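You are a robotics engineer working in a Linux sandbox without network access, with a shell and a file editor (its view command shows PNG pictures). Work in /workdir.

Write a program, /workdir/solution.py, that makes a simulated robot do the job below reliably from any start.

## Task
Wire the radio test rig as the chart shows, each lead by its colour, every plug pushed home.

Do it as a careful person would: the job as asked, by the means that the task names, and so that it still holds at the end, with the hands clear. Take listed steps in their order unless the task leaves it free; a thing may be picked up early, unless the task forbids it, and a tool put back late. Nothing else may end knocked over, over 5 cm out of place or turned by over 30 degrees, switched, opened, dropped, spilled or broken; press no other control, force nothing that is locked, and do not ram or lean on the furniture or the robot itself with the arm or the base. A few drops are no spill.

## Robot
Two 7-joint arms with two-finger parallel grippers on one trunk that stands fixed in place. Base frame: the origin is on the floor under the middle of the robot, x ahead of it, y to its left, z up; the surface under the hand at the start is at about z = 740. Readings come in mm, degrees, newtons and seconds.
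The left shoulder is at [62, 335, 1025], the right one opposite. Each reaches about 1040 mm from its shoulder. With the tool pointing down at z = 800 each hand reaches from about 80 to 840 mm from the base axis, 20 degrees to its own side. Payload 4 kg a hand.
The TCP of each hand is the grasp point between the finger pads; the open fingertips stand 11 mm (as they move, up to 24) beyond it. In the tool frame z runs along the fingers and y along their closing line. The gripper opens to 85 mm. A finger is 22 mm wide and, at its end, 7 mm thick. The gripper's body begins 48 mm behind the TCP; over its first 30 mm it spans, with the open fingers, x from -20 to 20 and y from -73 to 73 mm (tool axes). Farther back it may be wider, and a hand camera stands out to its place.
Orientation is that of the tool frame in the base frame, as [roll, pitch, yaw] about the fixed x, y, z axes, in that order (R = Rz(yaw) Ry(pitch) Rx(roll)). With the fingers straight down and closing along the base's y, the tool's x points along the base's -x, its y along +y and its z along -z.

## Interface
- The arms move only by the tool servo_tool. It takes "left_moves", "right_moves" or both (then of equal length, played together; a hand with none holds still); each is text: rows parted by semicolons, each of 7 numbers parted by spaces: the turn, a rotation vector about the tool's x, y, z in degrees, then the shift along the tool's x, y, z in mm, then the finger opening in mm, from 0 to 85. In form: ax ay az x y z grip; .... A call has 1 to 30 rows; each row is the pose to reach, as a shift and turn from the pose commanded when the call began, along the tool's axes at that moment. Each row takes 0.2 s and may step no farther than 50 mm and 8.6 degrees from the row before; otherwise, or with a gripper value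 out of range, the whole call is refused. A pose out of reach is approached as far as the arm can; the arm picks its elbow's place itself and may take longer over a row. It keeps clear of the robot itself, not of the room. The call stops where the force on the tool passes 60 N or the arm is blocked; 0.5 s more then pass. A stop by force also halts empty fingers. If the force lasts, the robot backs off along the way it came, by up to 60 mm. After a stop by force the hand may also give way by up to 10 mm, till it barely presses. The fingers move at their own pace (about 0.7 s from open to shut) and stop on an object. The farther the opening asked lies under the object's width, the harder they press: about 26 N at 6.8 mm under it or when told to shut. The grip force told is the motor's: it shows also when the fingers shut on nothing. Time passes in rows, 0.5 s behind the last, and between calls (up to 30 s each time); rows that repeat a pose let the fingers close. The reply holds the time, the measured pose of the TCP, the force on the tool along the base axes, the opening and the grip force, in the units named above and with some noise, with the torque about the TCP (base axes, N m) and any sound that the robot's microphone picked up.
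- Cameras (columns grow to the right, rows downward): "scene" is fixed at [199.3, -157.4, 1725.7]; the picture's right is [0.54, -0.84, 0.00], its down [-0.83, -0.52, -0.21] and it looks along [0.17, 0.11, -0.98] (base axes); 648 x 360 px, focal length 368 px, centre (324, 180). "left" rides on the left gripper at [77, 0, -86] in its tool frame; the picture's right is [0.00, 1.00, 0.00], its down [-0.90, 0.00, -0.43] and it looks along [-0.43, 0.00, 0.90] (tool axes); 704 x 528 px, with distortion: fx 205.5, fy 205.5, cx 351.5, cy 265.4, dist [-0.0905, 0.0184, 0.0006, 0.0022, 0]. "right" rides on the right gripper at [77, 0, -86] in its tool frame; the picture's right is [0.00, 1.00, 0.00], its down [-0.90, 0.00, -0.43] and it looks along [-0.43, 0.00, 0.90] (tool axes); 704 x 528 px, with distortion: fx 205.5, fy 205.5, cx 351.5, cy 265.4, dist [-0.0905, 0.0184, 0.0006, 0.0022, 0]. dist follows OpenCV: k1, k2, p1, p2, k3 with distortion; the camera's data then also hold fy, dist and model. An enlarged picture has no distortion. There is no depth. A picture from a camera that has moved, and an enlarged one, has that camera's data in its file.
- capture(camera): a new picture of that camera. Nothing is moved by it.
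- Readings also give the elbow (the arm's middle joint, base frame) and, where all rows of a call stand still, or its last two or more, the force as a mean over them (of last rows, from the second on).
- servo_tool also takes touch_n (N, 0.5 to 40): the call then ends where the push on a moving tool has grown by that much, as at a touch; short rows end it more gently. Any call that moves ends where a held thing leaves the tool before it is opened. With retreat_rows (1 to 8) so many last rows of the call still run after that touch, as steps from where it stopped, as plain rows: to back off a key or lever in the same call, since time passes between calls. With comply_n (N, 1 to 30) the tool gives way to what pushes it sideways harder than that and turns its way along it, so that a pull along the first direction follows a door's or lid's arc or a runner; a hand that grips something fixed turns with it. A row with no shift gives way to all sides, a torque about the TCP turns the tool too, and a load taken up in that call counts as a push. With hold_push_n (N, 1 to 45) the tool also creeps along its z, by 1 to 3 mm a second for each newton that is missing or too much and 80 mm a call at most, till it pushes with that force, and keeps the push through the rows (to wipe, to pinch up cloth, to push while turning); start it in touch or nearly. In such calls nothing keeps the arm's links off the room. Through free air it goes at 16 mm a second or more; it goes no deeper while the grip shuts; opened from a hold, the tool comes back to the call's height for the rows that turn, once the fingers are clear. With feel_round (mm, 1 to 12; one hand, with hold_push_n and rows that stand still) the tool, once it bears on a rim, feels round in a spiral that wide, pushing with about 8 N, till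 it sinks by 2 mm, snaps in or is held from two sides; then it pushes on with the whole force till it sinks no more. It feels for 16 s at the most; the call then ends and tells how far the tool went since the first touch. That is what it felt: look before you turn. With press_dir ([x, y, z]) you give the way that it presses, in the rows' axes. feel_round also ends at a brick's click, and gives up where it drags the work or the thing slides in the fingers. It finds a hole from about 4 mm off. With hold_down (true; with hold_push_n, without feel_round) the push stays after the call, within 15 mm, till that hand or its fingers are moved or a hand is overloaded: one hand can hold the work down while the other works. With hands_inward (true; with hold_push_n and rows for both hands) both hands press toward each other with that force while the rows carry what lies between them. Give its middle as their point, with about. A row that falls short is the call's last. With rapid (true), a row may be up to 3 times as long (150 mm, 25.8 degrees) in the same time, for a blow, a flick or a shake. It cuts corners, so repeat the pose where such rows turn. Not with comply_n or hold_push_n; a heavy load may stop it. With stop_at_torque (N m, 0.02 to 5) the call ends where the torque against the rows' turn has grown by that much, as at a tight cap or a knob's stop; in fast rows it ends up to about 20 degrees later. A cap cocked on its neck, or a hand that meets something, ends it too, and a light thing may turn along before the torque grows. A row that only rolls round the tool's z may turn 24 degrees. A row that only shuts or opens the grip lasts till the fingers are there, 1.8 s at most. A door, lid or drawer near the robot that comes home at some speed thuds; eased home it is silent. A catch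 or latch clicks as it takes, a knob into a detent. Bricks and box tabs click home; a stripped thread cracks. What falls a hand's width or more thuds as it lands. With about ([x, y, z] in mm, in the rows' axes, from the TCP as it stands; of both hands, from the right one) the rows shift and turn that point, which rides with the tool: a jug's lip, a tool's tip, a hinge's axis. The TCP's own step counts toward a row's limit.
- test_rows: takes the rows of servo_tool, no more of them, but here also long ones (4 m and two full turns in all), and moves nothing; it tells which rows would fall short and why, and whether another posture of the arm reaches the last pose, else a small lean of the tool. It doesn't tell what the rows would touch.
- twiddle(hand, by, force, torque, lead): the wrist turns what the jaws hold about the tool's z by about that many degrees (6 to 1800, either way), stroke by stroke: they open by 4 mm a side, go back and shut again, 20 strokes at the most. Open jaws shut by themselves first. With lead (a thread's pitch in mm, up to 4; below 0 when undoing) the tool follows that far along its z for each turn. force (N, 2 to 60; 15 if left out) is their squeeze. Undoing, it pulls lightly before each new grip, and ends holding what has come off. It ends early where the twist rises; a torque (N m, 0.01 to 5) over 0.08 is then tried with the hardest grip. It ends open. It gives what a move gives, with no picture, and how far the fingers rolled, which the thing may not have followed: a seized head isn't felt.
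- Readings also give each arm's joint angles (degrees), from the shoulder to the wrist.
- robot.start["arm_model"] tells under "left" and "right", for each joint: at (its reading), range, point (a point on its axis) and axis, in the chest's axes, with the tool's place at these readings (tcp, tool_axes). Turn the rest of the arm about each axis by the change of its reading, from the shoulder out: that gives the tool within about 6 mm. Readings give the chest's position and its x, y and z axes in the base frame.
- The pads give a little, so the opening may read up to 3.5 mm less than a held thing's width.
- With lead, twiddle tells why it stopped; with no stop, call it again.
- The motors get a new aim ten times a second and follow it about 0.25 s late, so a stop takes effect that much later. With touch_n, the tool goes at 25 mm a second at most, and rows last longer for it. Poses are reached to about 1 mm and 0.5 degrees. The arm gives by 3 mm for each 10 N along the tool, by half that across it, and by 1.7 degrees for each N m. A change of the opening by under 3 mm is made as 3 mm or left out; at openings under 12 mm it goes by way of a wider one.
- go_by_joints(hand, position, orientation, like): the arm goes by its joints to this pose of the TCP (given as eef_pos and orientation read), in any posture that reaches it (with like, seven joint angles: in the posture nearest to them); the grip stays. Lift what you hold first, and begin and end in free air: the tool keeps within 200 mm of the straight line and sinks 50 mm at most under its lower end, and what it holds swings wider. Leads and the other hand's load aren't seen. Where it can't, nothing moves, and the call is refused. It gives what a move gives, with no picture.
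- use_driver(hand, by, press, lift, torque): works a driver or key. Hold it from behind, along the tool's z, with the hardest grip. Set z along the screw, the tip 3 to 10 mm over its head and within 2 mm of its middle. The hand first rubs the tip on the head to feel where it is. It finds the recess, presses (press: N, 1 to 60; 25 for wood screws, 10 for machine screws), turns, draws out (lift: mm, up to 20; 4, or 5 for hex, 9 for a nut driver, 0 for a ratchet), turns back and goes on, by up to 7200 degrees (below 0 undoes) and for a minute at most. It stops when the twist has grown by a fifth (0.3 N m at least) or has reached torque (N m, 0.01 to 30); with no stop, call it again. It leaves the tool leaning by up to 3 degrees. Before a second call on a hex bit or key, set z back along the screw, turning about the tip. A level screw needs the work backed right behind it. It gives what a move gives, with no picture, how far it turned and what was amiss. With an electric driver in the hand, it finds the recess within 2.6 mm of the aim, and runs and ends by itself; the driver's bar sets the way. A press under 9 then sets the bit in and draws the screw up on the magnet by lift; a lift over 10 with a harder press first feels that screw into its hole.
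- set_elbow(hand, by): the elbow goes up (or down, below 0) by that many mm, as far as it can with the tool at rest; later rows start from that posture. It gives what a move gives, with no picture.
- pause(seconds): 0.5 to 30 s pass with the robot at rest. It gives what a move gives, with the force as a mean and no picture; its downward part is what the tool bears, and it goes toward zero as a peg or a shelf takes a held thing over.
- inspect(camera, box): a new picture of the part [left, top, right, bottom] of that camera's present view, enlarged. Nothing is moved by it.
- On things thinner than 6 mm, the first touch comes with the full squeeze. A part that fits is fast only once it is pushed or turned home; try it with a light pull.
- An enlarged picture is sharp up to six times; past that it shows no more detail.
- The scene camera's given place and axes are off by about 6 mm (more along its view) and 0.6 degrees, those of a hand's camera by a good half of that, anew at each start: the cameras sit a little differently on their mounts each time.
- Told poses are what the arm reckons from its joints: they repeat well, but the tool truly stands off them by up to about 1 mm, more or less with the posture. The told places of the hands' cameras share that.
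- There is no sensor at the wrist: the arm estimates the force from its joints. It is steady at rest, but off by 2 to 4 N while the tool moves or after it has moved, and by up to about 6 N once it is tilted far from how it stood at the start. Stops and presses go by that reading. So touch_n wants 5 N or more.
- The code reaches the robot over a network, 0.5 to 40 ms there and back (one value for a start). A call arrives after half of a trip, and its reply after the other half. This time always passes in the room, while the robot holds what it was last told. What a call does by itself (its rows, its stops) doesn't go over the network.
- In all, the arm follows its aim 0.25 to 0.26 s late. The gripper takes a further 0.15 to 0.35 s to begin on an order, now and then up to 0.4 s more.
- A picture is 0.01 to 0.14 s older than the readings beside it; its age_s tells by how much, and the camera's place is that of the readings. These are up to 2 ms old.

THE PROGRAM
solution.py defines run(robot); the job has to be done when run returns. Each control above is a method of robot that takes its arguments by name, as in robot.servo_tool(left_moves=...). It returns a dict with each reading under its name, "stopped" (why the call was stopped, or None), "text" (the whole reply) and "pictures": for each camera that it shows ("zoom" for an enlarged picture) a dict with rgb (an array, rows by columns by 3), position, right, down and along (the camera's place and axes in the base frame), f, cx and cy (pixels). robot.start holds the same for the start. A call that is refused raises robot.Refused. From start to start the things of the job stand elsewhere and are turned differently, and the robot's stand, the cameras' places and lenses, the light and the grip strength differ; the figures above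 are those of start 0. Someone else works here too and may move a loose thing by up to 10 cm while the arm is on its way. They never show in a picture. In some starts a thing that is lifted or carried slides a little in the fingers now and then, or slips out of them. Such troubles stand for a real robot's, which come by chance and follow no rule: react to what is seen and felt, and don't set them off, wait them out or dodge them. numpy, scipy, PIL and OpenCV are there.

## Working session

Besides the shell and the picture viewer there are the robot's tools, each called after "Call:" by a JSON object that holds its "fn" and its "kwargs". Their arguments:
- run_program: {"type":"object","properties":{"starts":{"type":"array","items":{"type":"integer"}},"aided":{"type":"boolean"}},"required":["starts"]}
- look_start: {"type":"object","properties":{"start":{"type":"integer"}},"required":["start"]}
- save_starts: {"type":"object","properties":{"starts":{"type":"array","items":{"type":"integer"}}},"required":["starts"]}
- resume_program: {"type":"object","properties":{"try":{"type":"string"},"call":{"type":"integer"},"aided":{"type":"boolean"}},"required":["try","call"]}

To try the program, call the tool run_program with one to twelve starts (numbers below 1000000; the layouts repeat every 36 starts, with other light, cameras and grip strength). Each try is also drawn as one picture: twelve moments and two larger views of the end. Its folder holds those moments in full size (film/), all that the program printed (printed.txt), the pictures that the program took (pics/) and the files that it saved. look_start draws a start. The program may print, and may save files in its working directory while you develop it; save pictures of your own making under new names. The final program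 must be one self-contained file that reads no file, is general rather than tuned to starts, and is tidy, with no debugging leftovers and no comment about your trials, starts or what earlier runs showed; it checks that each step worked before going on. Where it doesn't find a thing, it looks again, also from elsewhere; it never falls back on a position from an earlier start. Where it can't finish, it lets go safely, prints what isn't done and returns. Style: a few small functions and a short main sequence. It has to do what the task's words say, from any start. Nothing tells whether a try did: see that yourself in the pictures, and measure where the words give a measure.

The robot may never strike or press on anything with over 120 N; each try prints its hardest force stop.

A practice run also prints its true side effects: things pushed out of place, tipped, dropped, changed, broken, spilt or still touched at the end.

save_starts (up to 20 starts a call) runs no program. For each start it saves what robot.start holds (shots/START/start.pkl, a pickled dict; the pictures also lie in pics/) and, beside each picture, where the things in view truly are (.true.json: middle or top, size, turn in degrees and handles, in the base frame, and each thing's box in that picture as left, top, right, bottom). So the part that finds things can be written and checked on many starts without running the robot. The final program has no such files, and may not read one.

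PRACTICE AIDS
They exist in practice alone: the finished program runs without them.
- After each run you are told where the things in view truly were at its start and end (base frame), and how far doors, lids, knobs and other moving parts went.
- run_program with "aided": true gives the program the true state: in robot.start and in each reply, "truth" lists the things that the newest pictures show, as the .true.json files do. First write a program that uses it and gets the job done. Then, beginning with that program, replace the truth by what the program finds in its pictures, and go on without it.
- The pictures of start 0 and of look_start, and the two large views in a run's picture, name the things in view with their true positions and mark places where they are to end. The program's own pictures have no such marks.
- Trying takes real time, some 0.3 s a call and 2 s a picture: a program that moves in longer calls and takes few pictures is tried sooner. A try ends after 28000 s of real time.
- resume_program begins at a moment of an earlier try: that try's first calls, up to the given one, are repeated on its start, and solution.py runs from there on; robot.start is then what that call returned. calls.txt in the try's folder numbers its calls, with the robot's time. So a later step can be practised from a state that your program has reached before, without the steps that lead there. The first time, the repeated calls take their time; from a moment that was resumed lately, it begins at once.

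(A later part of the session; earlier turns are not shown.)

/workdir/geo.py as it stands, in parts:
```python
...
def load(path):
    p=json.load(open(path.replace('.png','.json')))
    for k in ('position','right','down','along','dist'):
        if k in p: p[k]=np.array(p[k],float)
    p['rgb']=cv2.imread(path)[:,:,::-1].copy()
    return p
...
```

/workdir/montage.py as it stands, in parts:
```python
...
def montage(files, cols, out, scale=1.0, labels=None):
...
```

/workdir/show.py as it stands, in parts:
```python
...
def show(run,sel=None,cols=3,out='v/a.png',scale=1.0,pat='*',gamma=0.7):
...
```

View /workdir/v/a.png

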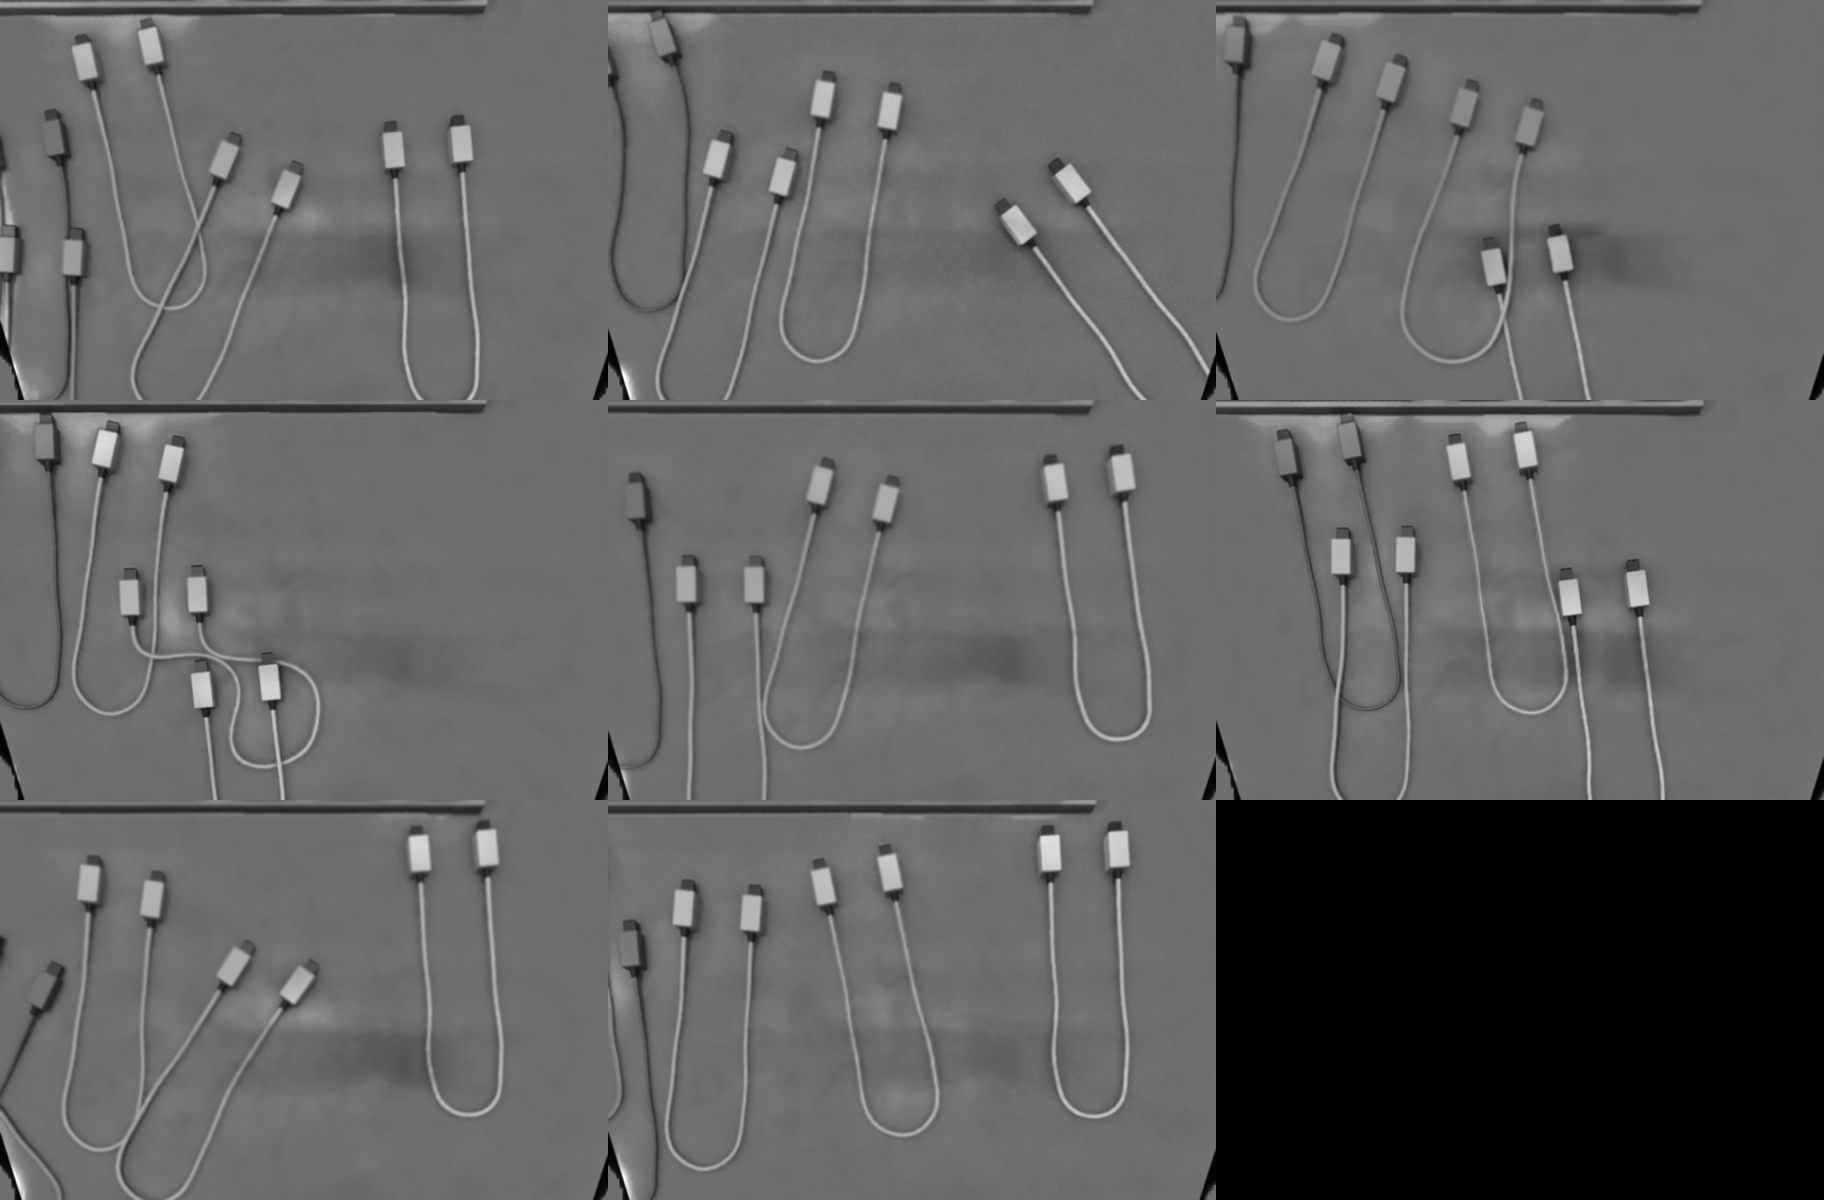

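```bash
cd /workdir && ls && cat src/a_core.py && cat src/b_rig.py && cat src/dev.py
```

```text
base.py
fk.py
geo.py
m1.py
montage.py
pics
rig2.py
rigfind.py
runs
shots
show.py
solution.py
src
start0
summ.py
t_col.py
v
"""Wire the radio test rig as its chart shows, with the hands' cameras as the only eyes."""
import cv2
import numpy as np
from scipy.optimize import least_squares, linear_sum_assignment
from scipy.spatial.transform import Rotation

UP = np.array([0.0, 0.0, 1.0])
BENCH_Z = 740.0

# The rig's frame: origin amid the sockets on their front plane, x into them, y left, z up.
SOCKETS = {"AILERON": 230.0, "ELEVATOR": 175.0, "RUDDER": 120.0,
           "1": 67.5, "2": 40.5, "3": 13.5, "4": -13.5, "5": -40.5, "6": -67.5,
           "THROTTLE": -120.0, "GEAR": -175.0, "BATTERY": -230.0}
SOCKET_HEIGHT = 27.0
RECEIVER_HEIGHT = 46.0

FINGERTIP = 24.5            # from the TCP, along the tool, with the fingers nearly shut
WRIST = 310.0               # from the TCP back to the wrist's middle
REACH = (275.0, 705.0)      # comfortable span from the shoulder to the wrist


class Trouble(Exception):
    """A step did not work out."""


# ---------------------------------------------------------------- geometry

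def turn(yaw=0.0, pitch=0.0, roll=0.0):
    return Rotation.from_euler("xyz", [roll, pitch, yaw], degrees=True).as_matrix()


def upright(yaw=0.0, lean=0.0, roll=0.0):
    """Tool axes with the fingers down, leaning toward the heading, and the camera behind them."""
    return turn(yaw, -lean, roll) @ np.diag([-1.0, 1.0, -1.0])


class Frame:
    """A place and its axes (the columns of a matrix)."""

    def __init__(self, at, axes):
        self.at, self.axes = np.array(at, float), np.array(axes, float)

    def __call__(self, points):
        return self.at + np.asarray(points, float) @ self.axes.T

    def __matmul__(self, other):
        return Frame(self(other.at), self.axes @ other.axes)

    def local(self, points):
        return (np.asarray(points, float) - self.at) @ self.axes

    def inverse(self):
        return Frame(self.local(np.zeros(3)), self.axes.T)

    def moved(self, shift):
        return Frame(self.at + shift, self.axes)

    def nudged(self, change):
        """This frame after a shift (mm) and a turn (degrees) along its own axes."""
        return self @ Frame(change[:3], Rotation.from_rotvec(change[3:], degrees=True).as_matrix())

    @property
    def yaw(self):
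        return np.degrees(np.arctan2(self.axes[1, 0], self.axes[0, 0]))


class View:
    """A picture with its camera, whose told place is corrected by the given error."""

    def __init__(self, picture, error=np.zeros(6)):
        self.rgb, self.f = picture["rgb"], picture["f"]
        self.centre = np.array([picture["cx"], picture["cy"]])
        self.radial = picture.get("dist", (0.0, 0.0))[:2]
        axes = np.array([picture["right"], picture["down"], picture["along"]]).T
        self.told = Frame(picture["position"], Rotation.from_matrix(axes).as_matrix())
        self.camera = self.told.nudged(error)

    def pixels(self, points):
        ahead = self.camera.local(points)
        flat = ahead[..., :2] / np.maximum(ahead[..., 2:], 1.0)
        r2 = (flat ** 2).sum(-1, keepdims=True)
        return self.centre + self.f * flat * (1 + self.radial[0] * r2 + self.radial[1] * r2 ** 2)

    def flatten(self, origin, down, right, shape):
        """The picture as it falls on a plane: origin is the first pixel, down and right are its steps."""
        rows, columns = np.mgrid[:shape[0], :shape[1]]
        at = self.pixels(origin + rows[..., None] * down + columns[..., None] * right).astype(np.float32)
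        return cv2.remap(self.rgb, at[..., 0], at[..., 1], cv2.INTER_LINEAR)


# ---------------------------------------------------------------- hands

class Hand:
    """One arm: keeps its commanded pose, its last readings and its camera's mounting error."""

    def __init__(self, robot, side):
        self.robot, self.side, self.sign = robot, side, 1 if side == "left" else -1
        self.model = robot.start["arm_model"][side]
        self.shoulder = np.add(robot.start["chest position"], self.model["point"][1])
        self.read(robot.start)
        self.aim, self.grip = self.pose, 85.0
        self.wide = View(robot.start["pictures"][side])
        self.mount = self.pose.inverse() @ self.wide.told
        self.error = np.zeros(6)
        self.home = Frame([400, 320 * self.sign, 1050], upright())

    def read(self, reply):
        roll, pitch, yaw = reply[self.side + "_orientation"]
        self.pose = Frame(reply[self.side + "_eef_pos"], turn(yaw, pitch, roll))
        self.width = reply[self.side + "_grip_width"]
        self.force = np.array(reply[self.side + "_wrist_force"])
        self.stopped, self.text = reply["stopped"], reply["text"]

    def reaches(self, pose):
        return REACH[0] < np.linalg.norm(pose([0, 0, -WRIST]) - self.shoulder) < REACH[1]

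    def move(self, *poses, grip=None, step=35.0, rest=0, **options):
        """Go through the poses in straight lines, step mm a row. Tells whether nothing stopped the hand."""
        self.grip = self.grip if grip is None else grip
        path = [self.aim]
        for pose in poses:
            start = path[-1]
            change = (start.inverse() @ pose)
            spin = Rotation.from_matrix(change.axes).as_rotvec(degrees=True)
            count = int(max(np.linalg.norm(change.at) / step, np.linalg.norm(spin) / 8)) + 1
            path += [start.nudged(np.r_[change.at, spin] * k / count) for k in range(1, count + 1)]
        path = (path[1:] or path) + path[-1:] * rest
        for first in range(0, len(path), 30):
            part = path[first:first + 30]
            rows = [self.aim.inverse() @ pose for pose in part]
            rows = [[*Rotation.from_matrix(r.axes).as_rotvec(degrees=True), *r.at, self.grip] for r in rows]
            text = "; ".join(" ".join(f"{value:.3f}" for value in row) for row in rows)
            self.read(self.robot.servo_tool(**{self.side + "_moves": text}, **options))
            self.aim = self.pose if self.stopped else part[-1]
            if self.stopped:
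                return False
        return True

    def pose_at(self, joints):
        pose = Frame(self.model["tcp"], np.transpose(self.model["tool_axes"]))
        for k in reversed(range(7)):
            spin = np.multiply(self.model["axis"][k], joints[k] - self.model["at"][k])
            spin = Rotation.from_rotvec(spin, degrees=True).as_matrix()
            pose = Frame(self.model["point"][k] - spin @ self.model["point"][k], spin) @ pose
        return pose.moved(self.robot.start["chest position"])

    def swing(self, joints, pose=None):
        pose = pose or self.pose_at(joints)
        angles = Rotation.from_matrix(pose.axes).as_euler("xyz", degrees=True)
        self.read(self.robot.go_by_joints(hand=self.side, position=pose.at.tolist(),
                                          orientation=angles.tolist(), like=joints))
        self.aim = self.pose

    def flip_wrist(self):
        """Take the posture in which the hand may turn far both ways and the elbow stays inward, off the wall."""
        roll = float(np.sign(self.model["at"][6]))
        self.swing([15, -10, 15, 100, 0, 8, 160 * roll])
        self.swing([15, -10, 15, 100, 150, -8, 10 * roll])
        self.swing([35, 20, 55, 90, 160, -80, 20], self.home)

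    def look(self, frame, half):
        """An enlarged view of the box that reaches half (x, y, z) around the frame's origin."""
        corners = frame(np.array(np.meshgrid([-1, 1], [-1, 1], [-1, 1])).reshape(3, -1).T * half)
        self.wide.camera = (self.pose @ self.mount).nudged(self.error)
        pixels = self.wide.pixels(corners)
        size = np.array(self.wide.rgb.shape[1::-1])
        span = size * np.clip((np.ptp(pixels, axis=0) / size).max(), 1 / 6, 0.9)
        low = np.clip((pixels.min(0) + pixels.max(0) - span) / 2, 0, size - span)
        box = [int(value) for value in (*low, *(low + span))]
        return View(self.robot.inspect(camera=self.side, box=box)["pictures"]["zoom"], self.error)

    def eyeing(self, point, axes, distance):
        """The pose with these axes from which the camera has the point straight ahead."""
        return Frame(point - axes @ self.mount([0, 0, distance]), axes)


# ---------------------------------------------------------------- the rig

def tones(rgb):
    """Brightness, redness and blueness on a log scale, so that the light only adds to them."""
    log = np.log(rgb.astype(np.float32) + 12)
    return np.dstack([log.mean(-1), log[..., 0] - log[..., 1], log[..., 2] - log[..., 1]])


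def receiver_template():
    """The receiver's top, a mm a pixel, from its back edge to its front edge."""
    top = np.full((4 * 52, 4 * 166), 70, np.uint8)
    for name in "123456":
        cv2.putText(top, name, (int(4 * (83 - SOCKETS[name]) - 35), 4 * 49), cv2.FONT_HERSHEY_SIMPLEX, 3.4, 235, 12)
    top[4 * 9:4 * 15, 4 * 14:4 * 152] = 120
    return cv2.resize(top, None, fx=0.25, fy=0.25, interpolation=cv2.INTER_AREA)


def spot_rig(view, middle):
    """The rig's frame to a few mm, by the digits on the receiver's top, and how well they matched."""
    template, found = receiver_template(), []
    for yaw in range(-20, 21, 4):
        sheet = Frame(middle, turn(yaw)) @ Frame([250, 300, 0], np.eye(3))
        top = view.flatten(sheet.at, -sheet.axes[:, 0], -sheet.axes[:, 1], (500, 600))
        match = cv2.matchTemplate(cv2.cvtColor(top, cv2.COLOR_RGB2GRAY), template, cv2.TM_CCOEFF_NORMED)
        _, score, _, (column, row) = cv2.minMaxLoc(match)
        found.append((score, Frame(sheet([-row - 54, -column - 82.5, SOCKET_HEIGHT - RECEIVER_HEIGHT]), sheet.axes)))
    return max(found, key=lambda entry: entry[0])


def find_rig(hands):
    left, right = hands
    for hand, x, y in ((right, 450, -100), (right, 520, -200), (left, 450, 100), (right, 350, -100)):
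        hand.move(Frame([x, y, 1060], upright(0, 12)), rest=1)
        middle = np.array([x + 130, y, BENCH_Z + RECEIVER_HEIGHT])
        score, rig = spot_rig(hand.look(Frame(middle, np.eye(3)), [180, 240, 0]), middle)
        log('rig', score, rig.at, rig.yaw)
        if score > 0.55:
            return rig
        hand.move(hand.home)
    raise Trouble("the rig was not found")


def socket_at(rig, name):
    return rig @ Frame([0, SOCKETS[name], 0], np.eye(3))


def peak(scores):
    """The row and column of the highest score, to a fraction of a pixel, and that score."""
    _, best, _, (column, row) = cv2.minMaxLoc(scores)
    rows, columns = np.mgrid[:scores.shape[0], :scores.shape[1]]
    weight = np.maximum(scores - best + 0.1, 0) * (np.hypot(rows - row, columns - column) < 6)
    return np.array([(rows * weight).sum(), (columns * weight).sum()]) / weight.sum(), best


def spot_socket(view, socket, slack):
    """Where the socket's light frame shows on the front plane, within slack mm, and how well it matched."""
    template = np.zeros((64, 112), np.float32)
    template[6:-6, 6:-6], template[11:-11, 11:-11] = 1, 0
    template = cv2.GaussianBlur(template, (0, 0), 1.5)[:, 2:-2]
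    shape = np.add(template.shape, int(20 * slack))
    down, right = -0.1 * socket.axes[:, 2], -0.1 * socket.axes[:, 1]
    origin = socket.at - (shape[0] - 1) / 2 * down - (shape[1] - 1) / 2 * right
    front = view.flatten(origin, down, right, shape).min(-1).astype(np.float32)
    (row, column), score = peak(cv2.matchTemplate(front, template, cv2.TM_CCOEFF_NORMED))
    return socket.at + (row - 10 * slack) * down + (column - 10 * slack) * right, score


def calibrate(hand, rig):
    """Look at the receiver's sockets from all round; this gives the camera's error and the rig's exact frame."""
    seen = []

    def misses(change):
        result = [change[:6] / [30, 30, 30, 3, 3, 3]]
        for view, names, pixels in seen:
            view.camera = view.told.nudged(change[:6])
            fitted = rig.nudged(np.r_[change[6:9], 0, 0, change[9]])
            result.append((view.pixels([socket_at(fitted, name).at for name in names]) - pixels).ravel() * 200 / view.f)
        return np.concatenate(result + [change[6:] / 300])

    change, fitted = np.zeros(10), rig
    for yaw, lean, roll, distance in ((0, 20, 0, 200), (0, 20, 0, 280), (35, 20, 0, 200), (30, 35, -15, 190), (0, 42, 0, 180),
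                                      (-30, 35, 15, 190), (-35, 20, 0, 200), (0, 8, -15, 190), (0, 8, 15, 190)):
        pose = hand.eyeing(fitted.at, upright(rig.yaw + yaw, lean, roll), distance)
        if not hand.reaches(pose):
            continue
        hand.move(pose, rest=2)
        view = hand.look(fitted, [5, 80, 12])
        spots = {name: spot_socket(view, socket_at(fitted, name), 4 if len(seen) > 2 else 10) for name in "123456"}
        names = [name for name in spots if spots[name][1] > 0.55]
        log('cal', hand.side, yaw, lean, roll, np.round([s[1] for s in spots.values()], 2), fitted.local([s[0] for s in spots.values()])[[0, 5], 1:].round(1).ravel())
        if len(names) >= 4:
            seen.append((view, names, view.pixels([spots[name][0] for name in names])))
            change = least_squares(misses, change, loss="soft_l1", f_scale=0.3).x
            hand.error, fitted = change[:6], rig.nudged(np.r_[change[6:9], 0, 0, change[9]])
    log('calibrated', hand.side, change[:6].round(2), fitted.at.round(2), round(fitted.yaw, 2), 'rms', np.std(misses(change)[6:-4]).round(3), len(seen))
    if len(seen) < 4:
        raise Trouble("the receiver's sockets were not seen")
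    return fitted


import pickle, time
np.set_printoptions(suppress=True, linewidth=200, precision=2)
def log(*a):
    print(*[round(float(x), 2) if isinstance(x, (float, np.floating)) else x for x in a], file=open('log.txt', 'a'))
def dump(name, obj):
    pickle.dump(obj, open(name + '.pkl', 'wb'))
def vd(v):
    return dict(rgb=v.rgb, f=v.f, cx=v.centre[0], cy=v.centre[1], position=v.camera.at, right=v.camera.axes[:, 0], down=v.camera.axes[:, 1], along=v.camera.axes[:, 2])
```

```bash
cd /workdir && cat geo.py montage.py show.py && tail -80 solution.py && ls runs
```

```text
import json, cv2, numpy as np
def load(path):
    p=json.load(open(path.replace('.png','.json')))
    for k in ('position','right','down','along','dist'):
        if k in p: p[k]=np.array(p[k],float)
    p['rgb']=cv2.imread(path)[:,:,::-1].copy()
    return p
def axes(p): return np.array([p['right'],p['down'],p['along']])
def K(p): return np.array([[p['f'],0,p['cx']],[0,p.get('fy',p['f']),p['cy']],[0,0,1]])
def ray(p,uv):
    uv=np.array(uv,float).reshape(-1,1,2)
    n=cv2.undistortPoints(uv,K(p),p.get('dist',np.zeros(5)))[:,0]
    d=np.c_[n,np.ones(len(n))]@axes(p)
    return d/np.linalg.norm(d,axis=1,keepdims=True)
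def onz(p,uv,z):
    d=ray(p,uv); return p['position']+d*((z-p['position'][2])/d[:,2])[:,None]
def proj(p,X):
    X=np.array(X,float); c=(X-p['position'])@axes(p).T
    x,y=c[...,0]/c[...,2],c[...,1]/c[...,2]
    if 'dist' in p:
        k1,k2,p1,p2,k3=p['dist']; r2=x*x+y*y; f=1+k1*r2+k2*r2*r2+k3*r2**3
        x,y=x*f+2*p1*x*y+p2*(r2+2*x*x), y*f+p1*(r2+2*y*y)+2*p2*x*y
    return np.stack([x*p['f']+p['cx'],y*p.get('fy',p['f'])+p['cy']],-1)
def tri(ps,uvs):
    A=np.zeros((3,3));b=np.zeros(3)
    for p,uv in zip(ps,uvs):
        d=ray(p,uv)[0];M=np.eye(3)-np.outer(d,d);A+=M;b+=M@p['position']
    return np.linalg.solve(A,b)
import sys, cv2, numpy as np
def montage(files, cols, out, scale=1.0, labels=None):
    ims=[cv2.imread(f) if isinstance(f,str) else f for f in files]
    ims=[cv2.resize(i,None,fx=scale,fy=scale,interpolation=cv2.INTER_CUBIC if scale>1 else cv2.INTER_AREA) for i in ims]
    h=max(i.shape[0] for i in ims); w=max(i.shape[1] for i in ims)
    rows=(len(ims)+cols-1)//cols
    M=np.zeros((rows*h,cols*w,3),np.uint8)
    for k,i in enumerate(ims):
        r,c=divmod(k,cols); M[r*h:r*h+i.shape[0],c*w:c*w+i.shape[1]]=i
        if labels: cv2.putText(M,str(labels[k]),(c*w+5,r*h+20),0,0.6,(0,255,255),2)
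    cv2.imwrite(out,M)
from montage import *
import glob,sys
def show(run,sel=None,cols=3,out='v/a.png',scale=1.0,pat='*',gamma=0.7):
    f=sorted(glob.glob(glob.glob(f'runs/{run}*')[0]+f'/pics/{pat}.png'))
    f=[x for x in f if '/000_' not in x]
    if sel is not None: f=f[sel] if isinstance(sel,slice) else [f[i] for i in sel]
    ims=[]
    for x in f:
        i=cv2.imread(x)
        if i.shape[0]>400: i=cv2.rotate(i,cv2.ROTATE_180)
        ims.append((255*(i/255.)**gamma).astype('uint8'))
    montage(ims,cols,out,scale,labels=[x.split('/')[-1][:-4] for x in f])
    """Where the socket's light frame shows on the front plane, within slack mm, and how well it matched."""
    template = np.zeros((64, 112), np.float32)
    template[6:-6, 6:-6], template[11:-11, 11:-11] = 1, 0
    template = cv2.GaussianBlur(template, (0, 0), 1.5)[:, 2:-2]
    shape = np.add(template.shape, int(20 * slack))
    down, right = -0.1 * socket.axes[:, 2], -0.1 * socket.axes[:, 1]
    origin = socket.at - (shape[0] - 1) / 2 * down - (shape[1] - 1) / 2 * right
    front = view.flatten(origin, down, right, shape).min(-1).astype(np.float32)
    (row, column), score = peak(cv2.matchTemplate(front, template, cv2.TM_CCOEFF_NORMED))
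    return socket.at + (row - 10 * slack) * down + (column - 10 * slack) * right, score


def calibrate(hand, rig):
    """Look at the receiver's sockets from all round; this gives the camera's error and the rig's exact frame."""
    seen = []

    def misses(change):
        result = [change[:6] / [30, 30, 30, 3, 3, 3]]
        for view, names, pixels in seen:
            view.camera = view.told.nudged(change[:6])
            fitted = rig.nudged(np.r_[change[6:9], 0, 0, change[9]])
            result.append((view.pixels([socket_at(fitted, name).at for name in names]) - pixels).ravel() * 200 / view.f)
        return np.concatenate(result + [change[6:] / 300])

    change, fitted = np.zeros(10), rig
    for yaw, lean, roll, distance in ((0, 20, 0, 200), (0, 20, 0, 280), (35, 20, 0, 200), (30, 35, -15, 190), (0, 42, 0, 180),
                                      (-30, 35, 15, 190), (-35, 20, 0, 200), (0, 8, -15, 190), (0, 8, 15, 190)):
        pose = hand.eyeing(fitted.at, upright(rig.yaw + yaw, lean, roll), distance)
        if not hand.reaches(pose):
            continue
        hand.move(pose, rest=2)
        view = hand.look(fitted, [5, 80, 12])
        spots = {name: spot_socket(view, socket_at(fitted, name), 4 if len(seen) > 2 else 10) for name in "123456"}
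        names = [name for name in spots if spots[name][1] > 0.55]
        log('cal', hand.side, yaw, lean, roll, np.round([s[1] for s in spots.values()], 2), fitted.local([s[0] for s in spots.values()])[[0, 5], 1:].round(1).ravel())
        if len(names) >= 4:
            seen.append((view, names, view.pixels([spots[name][0] for name in names])))
            change = least_squares(misses, change, loss="soft_l1", f_scale=0.3).x
            hand.error, fitted = change[:6], rig.nudged(np.r_[change[6:9], 0, 0, change[9]])
    log('calibrated', hand.side, change[:6].round(2), fitted.at.round(2), round(fitted.yaw, 2), 'rms', np.std(misses(change)[6:-4]).round(3), len(seen))
    if len(seen) < 4:
        raise Trouble("the receiver's sockets were not seen")
    return fitted


import pickle, time
np.set_printoptions(suppress=True, linewidth=200, precision=2)
def log(*a):
    print(*[round(float(x), 2) if isinstance(x, (float, np.floating)) else x for x in a], file=open('log.txt', 'a'))
def dump(name, obj):
    pickle.dump(obj, open(name + '.pkl', 'wb'))
def vd(v):
    return dict(rgb=v.rgb, f=v.f, cx=v.centre[0], cy=v.centre[1], position=v.camera.at, right=v.camera.axes[:, 0], down=v.camera.axes[:, 1], along=v.camera.axes[:, 2])

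def run(robot):
    hands = [Hand(robot, 'left'), Hand(robot, 'right')]
    for h in hands: h.flip_wrist()
    rig = find_rig(hands)
    things = {(t['name'], tuple(t['centre'])): t for t in robot.start['truth']} if isinstance(robot.start['truth'], list) else {(t['name'], tuple(t['centre'])): t for t in robot.start['truth']['things']}
    D = dict(survey=[], close=[], things=list(things.values()), fingers=[])
    for h in hands[::-1]:
        h.rig = rig = calibrate(h, rig)
        for y in (150,):
            c = rig @ Frame([-130, h.sign * y, -22], np.eye(3))
            h.move(Frame(c([17, 0, 210]), upright(rig.yaw)), rest=1)
            D['survey'].append((vd(h.look(c, [140, 170, 0])), rig.at, rig.axes))
        done = set()
        for (n, c), t in sorted(things.items(), key=lambda e: -h.sign * e[0][1][1]):
            if 'plug' not in n or (n in done and 'white' not in n) or (h.side == 'left') != (n[0] in 'brg'): continue
            done.add(n)
            f = Frame(c, turn(t['yaw'] + 90))
            for lean in (0, 10, 20):
                ax = upright(f.yaw, lean)
                pose = Frame(f([15, 0, 60]) - ax[:, 2] * 24, ax)
                if h.reaches(pose): break
            h.move(pose, grip=40, rest=2)
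            v = h.look(f, [35, 35, 5]); tool = v.told @ h.mount.inverse()
            D['close'].append((vd(v), t, h.side, tool.at, tool.axes, h.width))
        h.move(h.home, grip=85)
    dump('data', D)
003_start0
004_start0
005_start0
006_start0
007_start0
008_start0
009_start0
010_start0
010_start10
011_start13
011_start21
011_start27
011_start32
011_start35
011_start64
```

```bash
cd /workdir && cat t_col.py && python3 -c "
import pickle,numpy as np,cv2
from montage import montage
ims=[]
import glob
for f in sorted(glob.glob('runs/01*/data.pkl')):
    D=pickle.load(open(f,'rb'))
    print(f,len(D['survey']),len(D['close']),D['survey'][0][0]['rgb'].shape, D['survey'][0][0]['f'],D['close'][0][0]['f'])
D=pickle.load(open('runs/011_start21/data.pkl','rb'))
ims=[cv2.rotate(c[0]['rgb'][:,:,::-1].copy(),cv2.ROTATE_180) for c in D['survey'][::-1]+D['close'][:4]]
montage(ims,3,'v/a.png',0.9)
print(D['things'][:3])
"
```

```text
import pickle,glob,cv2,numpy as np
from solution import *
from montage import montage
st={}
ims=[]
def feats(top):
    small=cv2.resize(top,None,fx=.25,fy=.25,interpolation=cv2.INTER_AREA)
    bg=cv2.resize(cv2.medianBlur(small,25),top.shape[1::-1]).astype(np.float32)
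    r=(cv2.GaussianBlur(top,(0,0),0.7).astype(np.float32)+4)/(bg+4)
    hsv=cv2.cvtColor(r,cv2.COLOR_RGB2HSV)
    return hsv
for f in sorted(glob.glob('runs/01[01]*/data.pkl')):
    D=pickle.load(open(f,'rb'))
    for k,(v,at,ax) in enumerate(D['survey']):
        V=View(v); rig=Frame(at,ax); y0=[40,340][k]
        top=V.flatten(rig([0,y0,-22.5]),-.5*ax[:,0],-.5*ax[:,1],(500,760))
        hsv=feats(top)
        if k==0: ims.append(np.clip(hsv[...,2]*110,0,255).astype('uint8')[...,None].repeat(3,2))
        for t in D['things']:
            if 'plug' not in t['name']: continue
            F=Frame(t['centre'],turn(t['yaw']+90))
            for nm,p in (('body',[-4,0,0]),('nose',[12,0,0]),('boot',[-19,0,0])):
                q=rig.local(F(p)); i,j=int(-q[0]*2),int((y0-q[1])*2)
                if 0<i<499 and 60<j<700: st.setdefault((t['name'][:-5] if nm=='body' else 'any',nm),[]).append(hsv[i,j])
        # orange
        m=cv2.erode(((hsv[...,0]>12)&(hsv[...,0]<36)&(hsv[...,1]>.4)).astype('uint8'),np.ones((15,15)))
        m[:20]=0
        if k==0 and m.any(): st.setdefault(('orange','body'),[]).append(np.median(hsv[m>0],0))
for k,v in st.items():
    v=np.array(v); v[v[:,0]>330,0]-=360; print(k,len(v),'\n',np.percentile(v,[0,10,50,90,100],axis=0).T)
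montage(ims,3,'v/a.png',0.8)
runs/010_start0/data.pkl 2 6 (525, 704, 3) 484.2 1206.0
runs/010_start10/data.pkl 2 6 (525, 704, 3) 486.0 1206.0
runs/011_start13/data.pkl 2 6 (525, 704, 3) 473.4 1206.3
runs/011_start21/data.pkl 2 6 (525, 704, 3) 472.4 1204.7
runs/011_start27/data.pkl 2 6 (525, 704, 3) 470.2 1203.4
runs/011_start32/data.pkl 2 6 (525, 704, 3) 484.2 1206.0
runs/011_start35/data.pkl 2 6 (525, 704, 3) 472.0 1207.4
runs/011_start64/data.pkl 2 6 (525, 704, 3) 479.0 1207.4
[{'name': 'yellow lead', 'centre': [385.0, -82.0, 742.0], 'corners': [[323.0, -92.0, 741.0], [457.0, -113.0, 744.0], [466.0, -72.0, 744.0], [328.0, -59.0, 741.0]], 'top_z': 744.0}, {'name': 'yellow plug', 'centre': [486.0, -77.0, 744.0], 'size': [12.0, 9.0, 30.0], 'yaw': -103.0, 'tilt': 90, 'foot_top_z': [740.0, 749.0]}, {'name': 'yellow plug', 'centre': [477.0, -118.0, 744.0], 'size': [12.0, 9.0, 30.0], 'yaw': -103.0, 'tilt': 90, 'foot_top_z': [740.0, 749.0]}]
```

View /workdir/v/a.png

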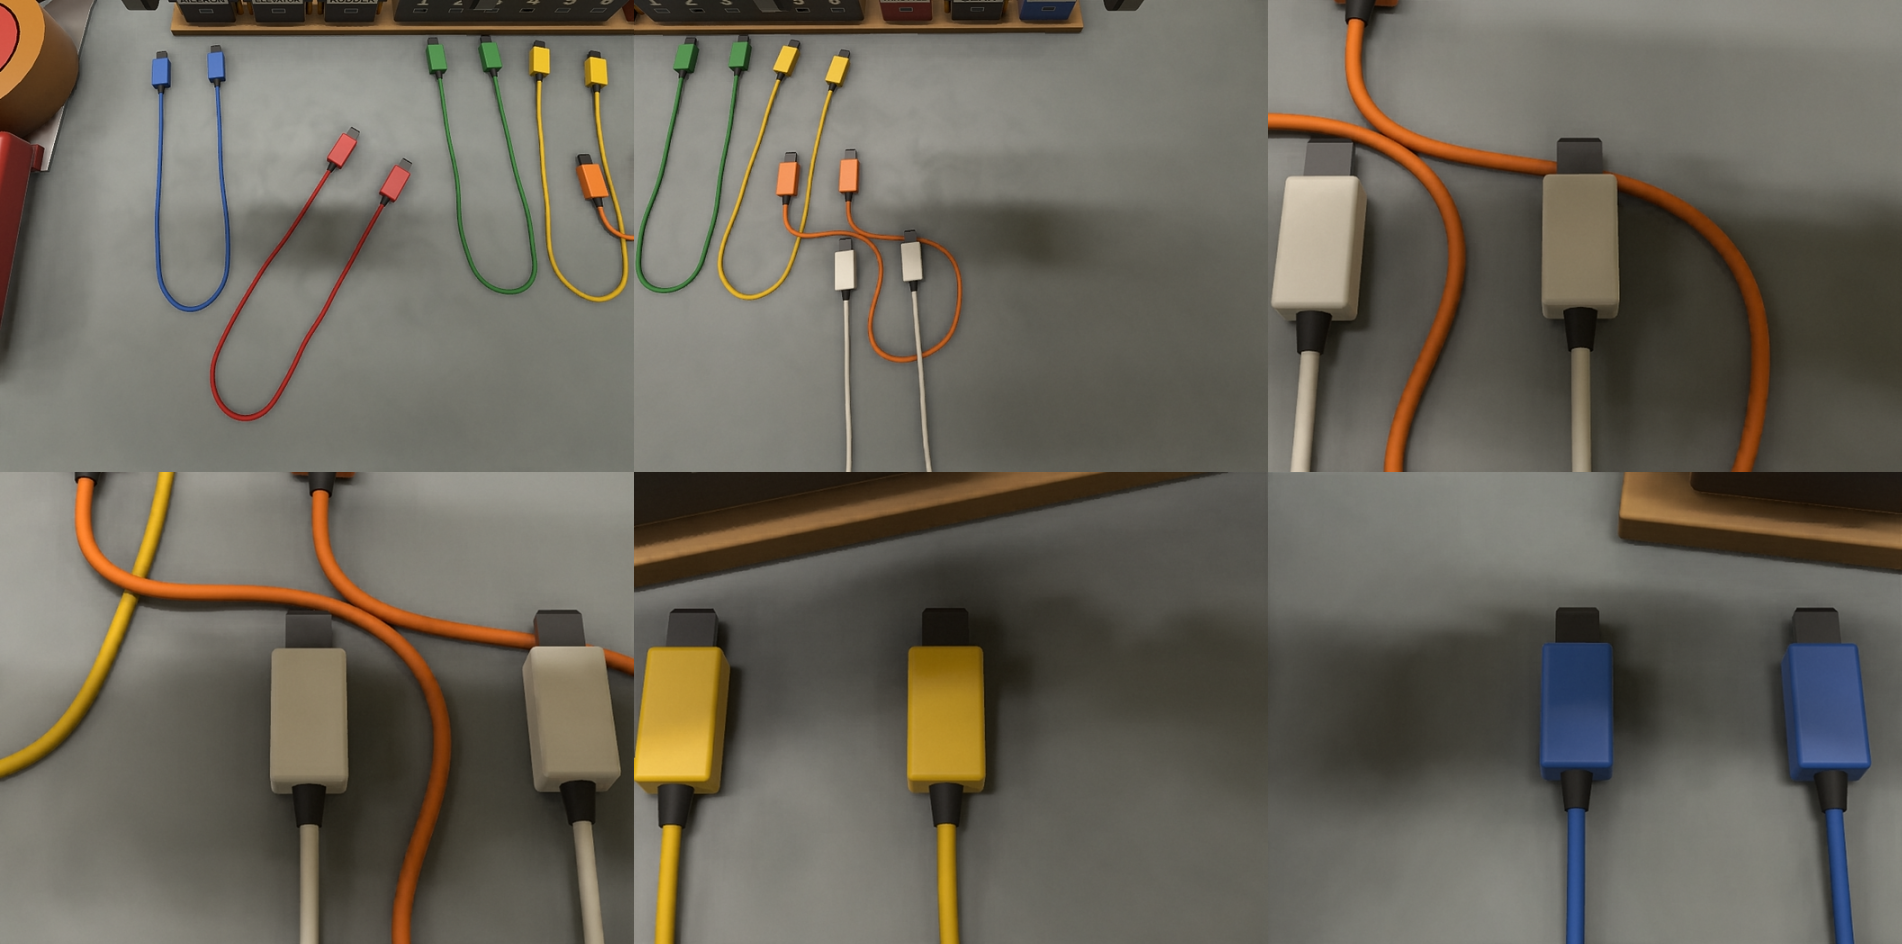

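```bash
cd /workdir && ls runs/005_start0/pics | head -60; cat runs/005_start0/calls.txt | cut -c1-150 | head -60; python3 -c "
from show import *
show('005',slice(-6,None),3,scale=0.9)"
```

```text
000_left.json
000_left.png
000_right.json
000_right.png
000_scene.json
000_scene.png
005_zoom.json
005_zoom.png
007_zoom.json
007_zoom.png
009_zoom.json
009_zoom.png
012_zoom.json
012_zoom.png
014_zoom.json
014_zoom.png
016_zoom.json
016_zoom.png
025_zoom.json
025_zoom.png
027_zoom.json
027_zoom.png
029_zoom.json
029_zoom.png
032_zoom.json
032_zoom.png
033_right.json
033_right.png
035_zoom.json
035_zoom.png
036_right.json
036_right.png
037_scene.json
037_scene.png
1 3.0 s servo_tool
2 4.8 s servo_tool
3 6.4 s servo_tool
4 6.4 s inspect
5 9.1 s servo_tool
6 9.1 s inspect
7 10.8 s servo_tool
8 10.9 s inspect
9 13.4 s servo_tool
10 13.4 s inspect
11 15.2 s servo_tool
12 15.2 s inspect
13 17.2 s servo_tool
14 17.2 s inspect
15 18.3 s servo_tool
16 19.0 s servo_tool
17 21.8 s servo_tool
18 23.3 s pause
19 24.5 s servo_tool
20 25.8 s servo_tool
21 25.8 s inspect
22 27.1 s servo_tool
23 27.2 s inspect
24 28.5 s servo_tool
25 28.5 s inspect
26 29.8 s servo_tool
27 29.8 s inspect
28 29.9 s capture
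29 31.8 s servo_tool
30 31.8 s inspect
31 31.8 s capture
32 31.9 s capture
```

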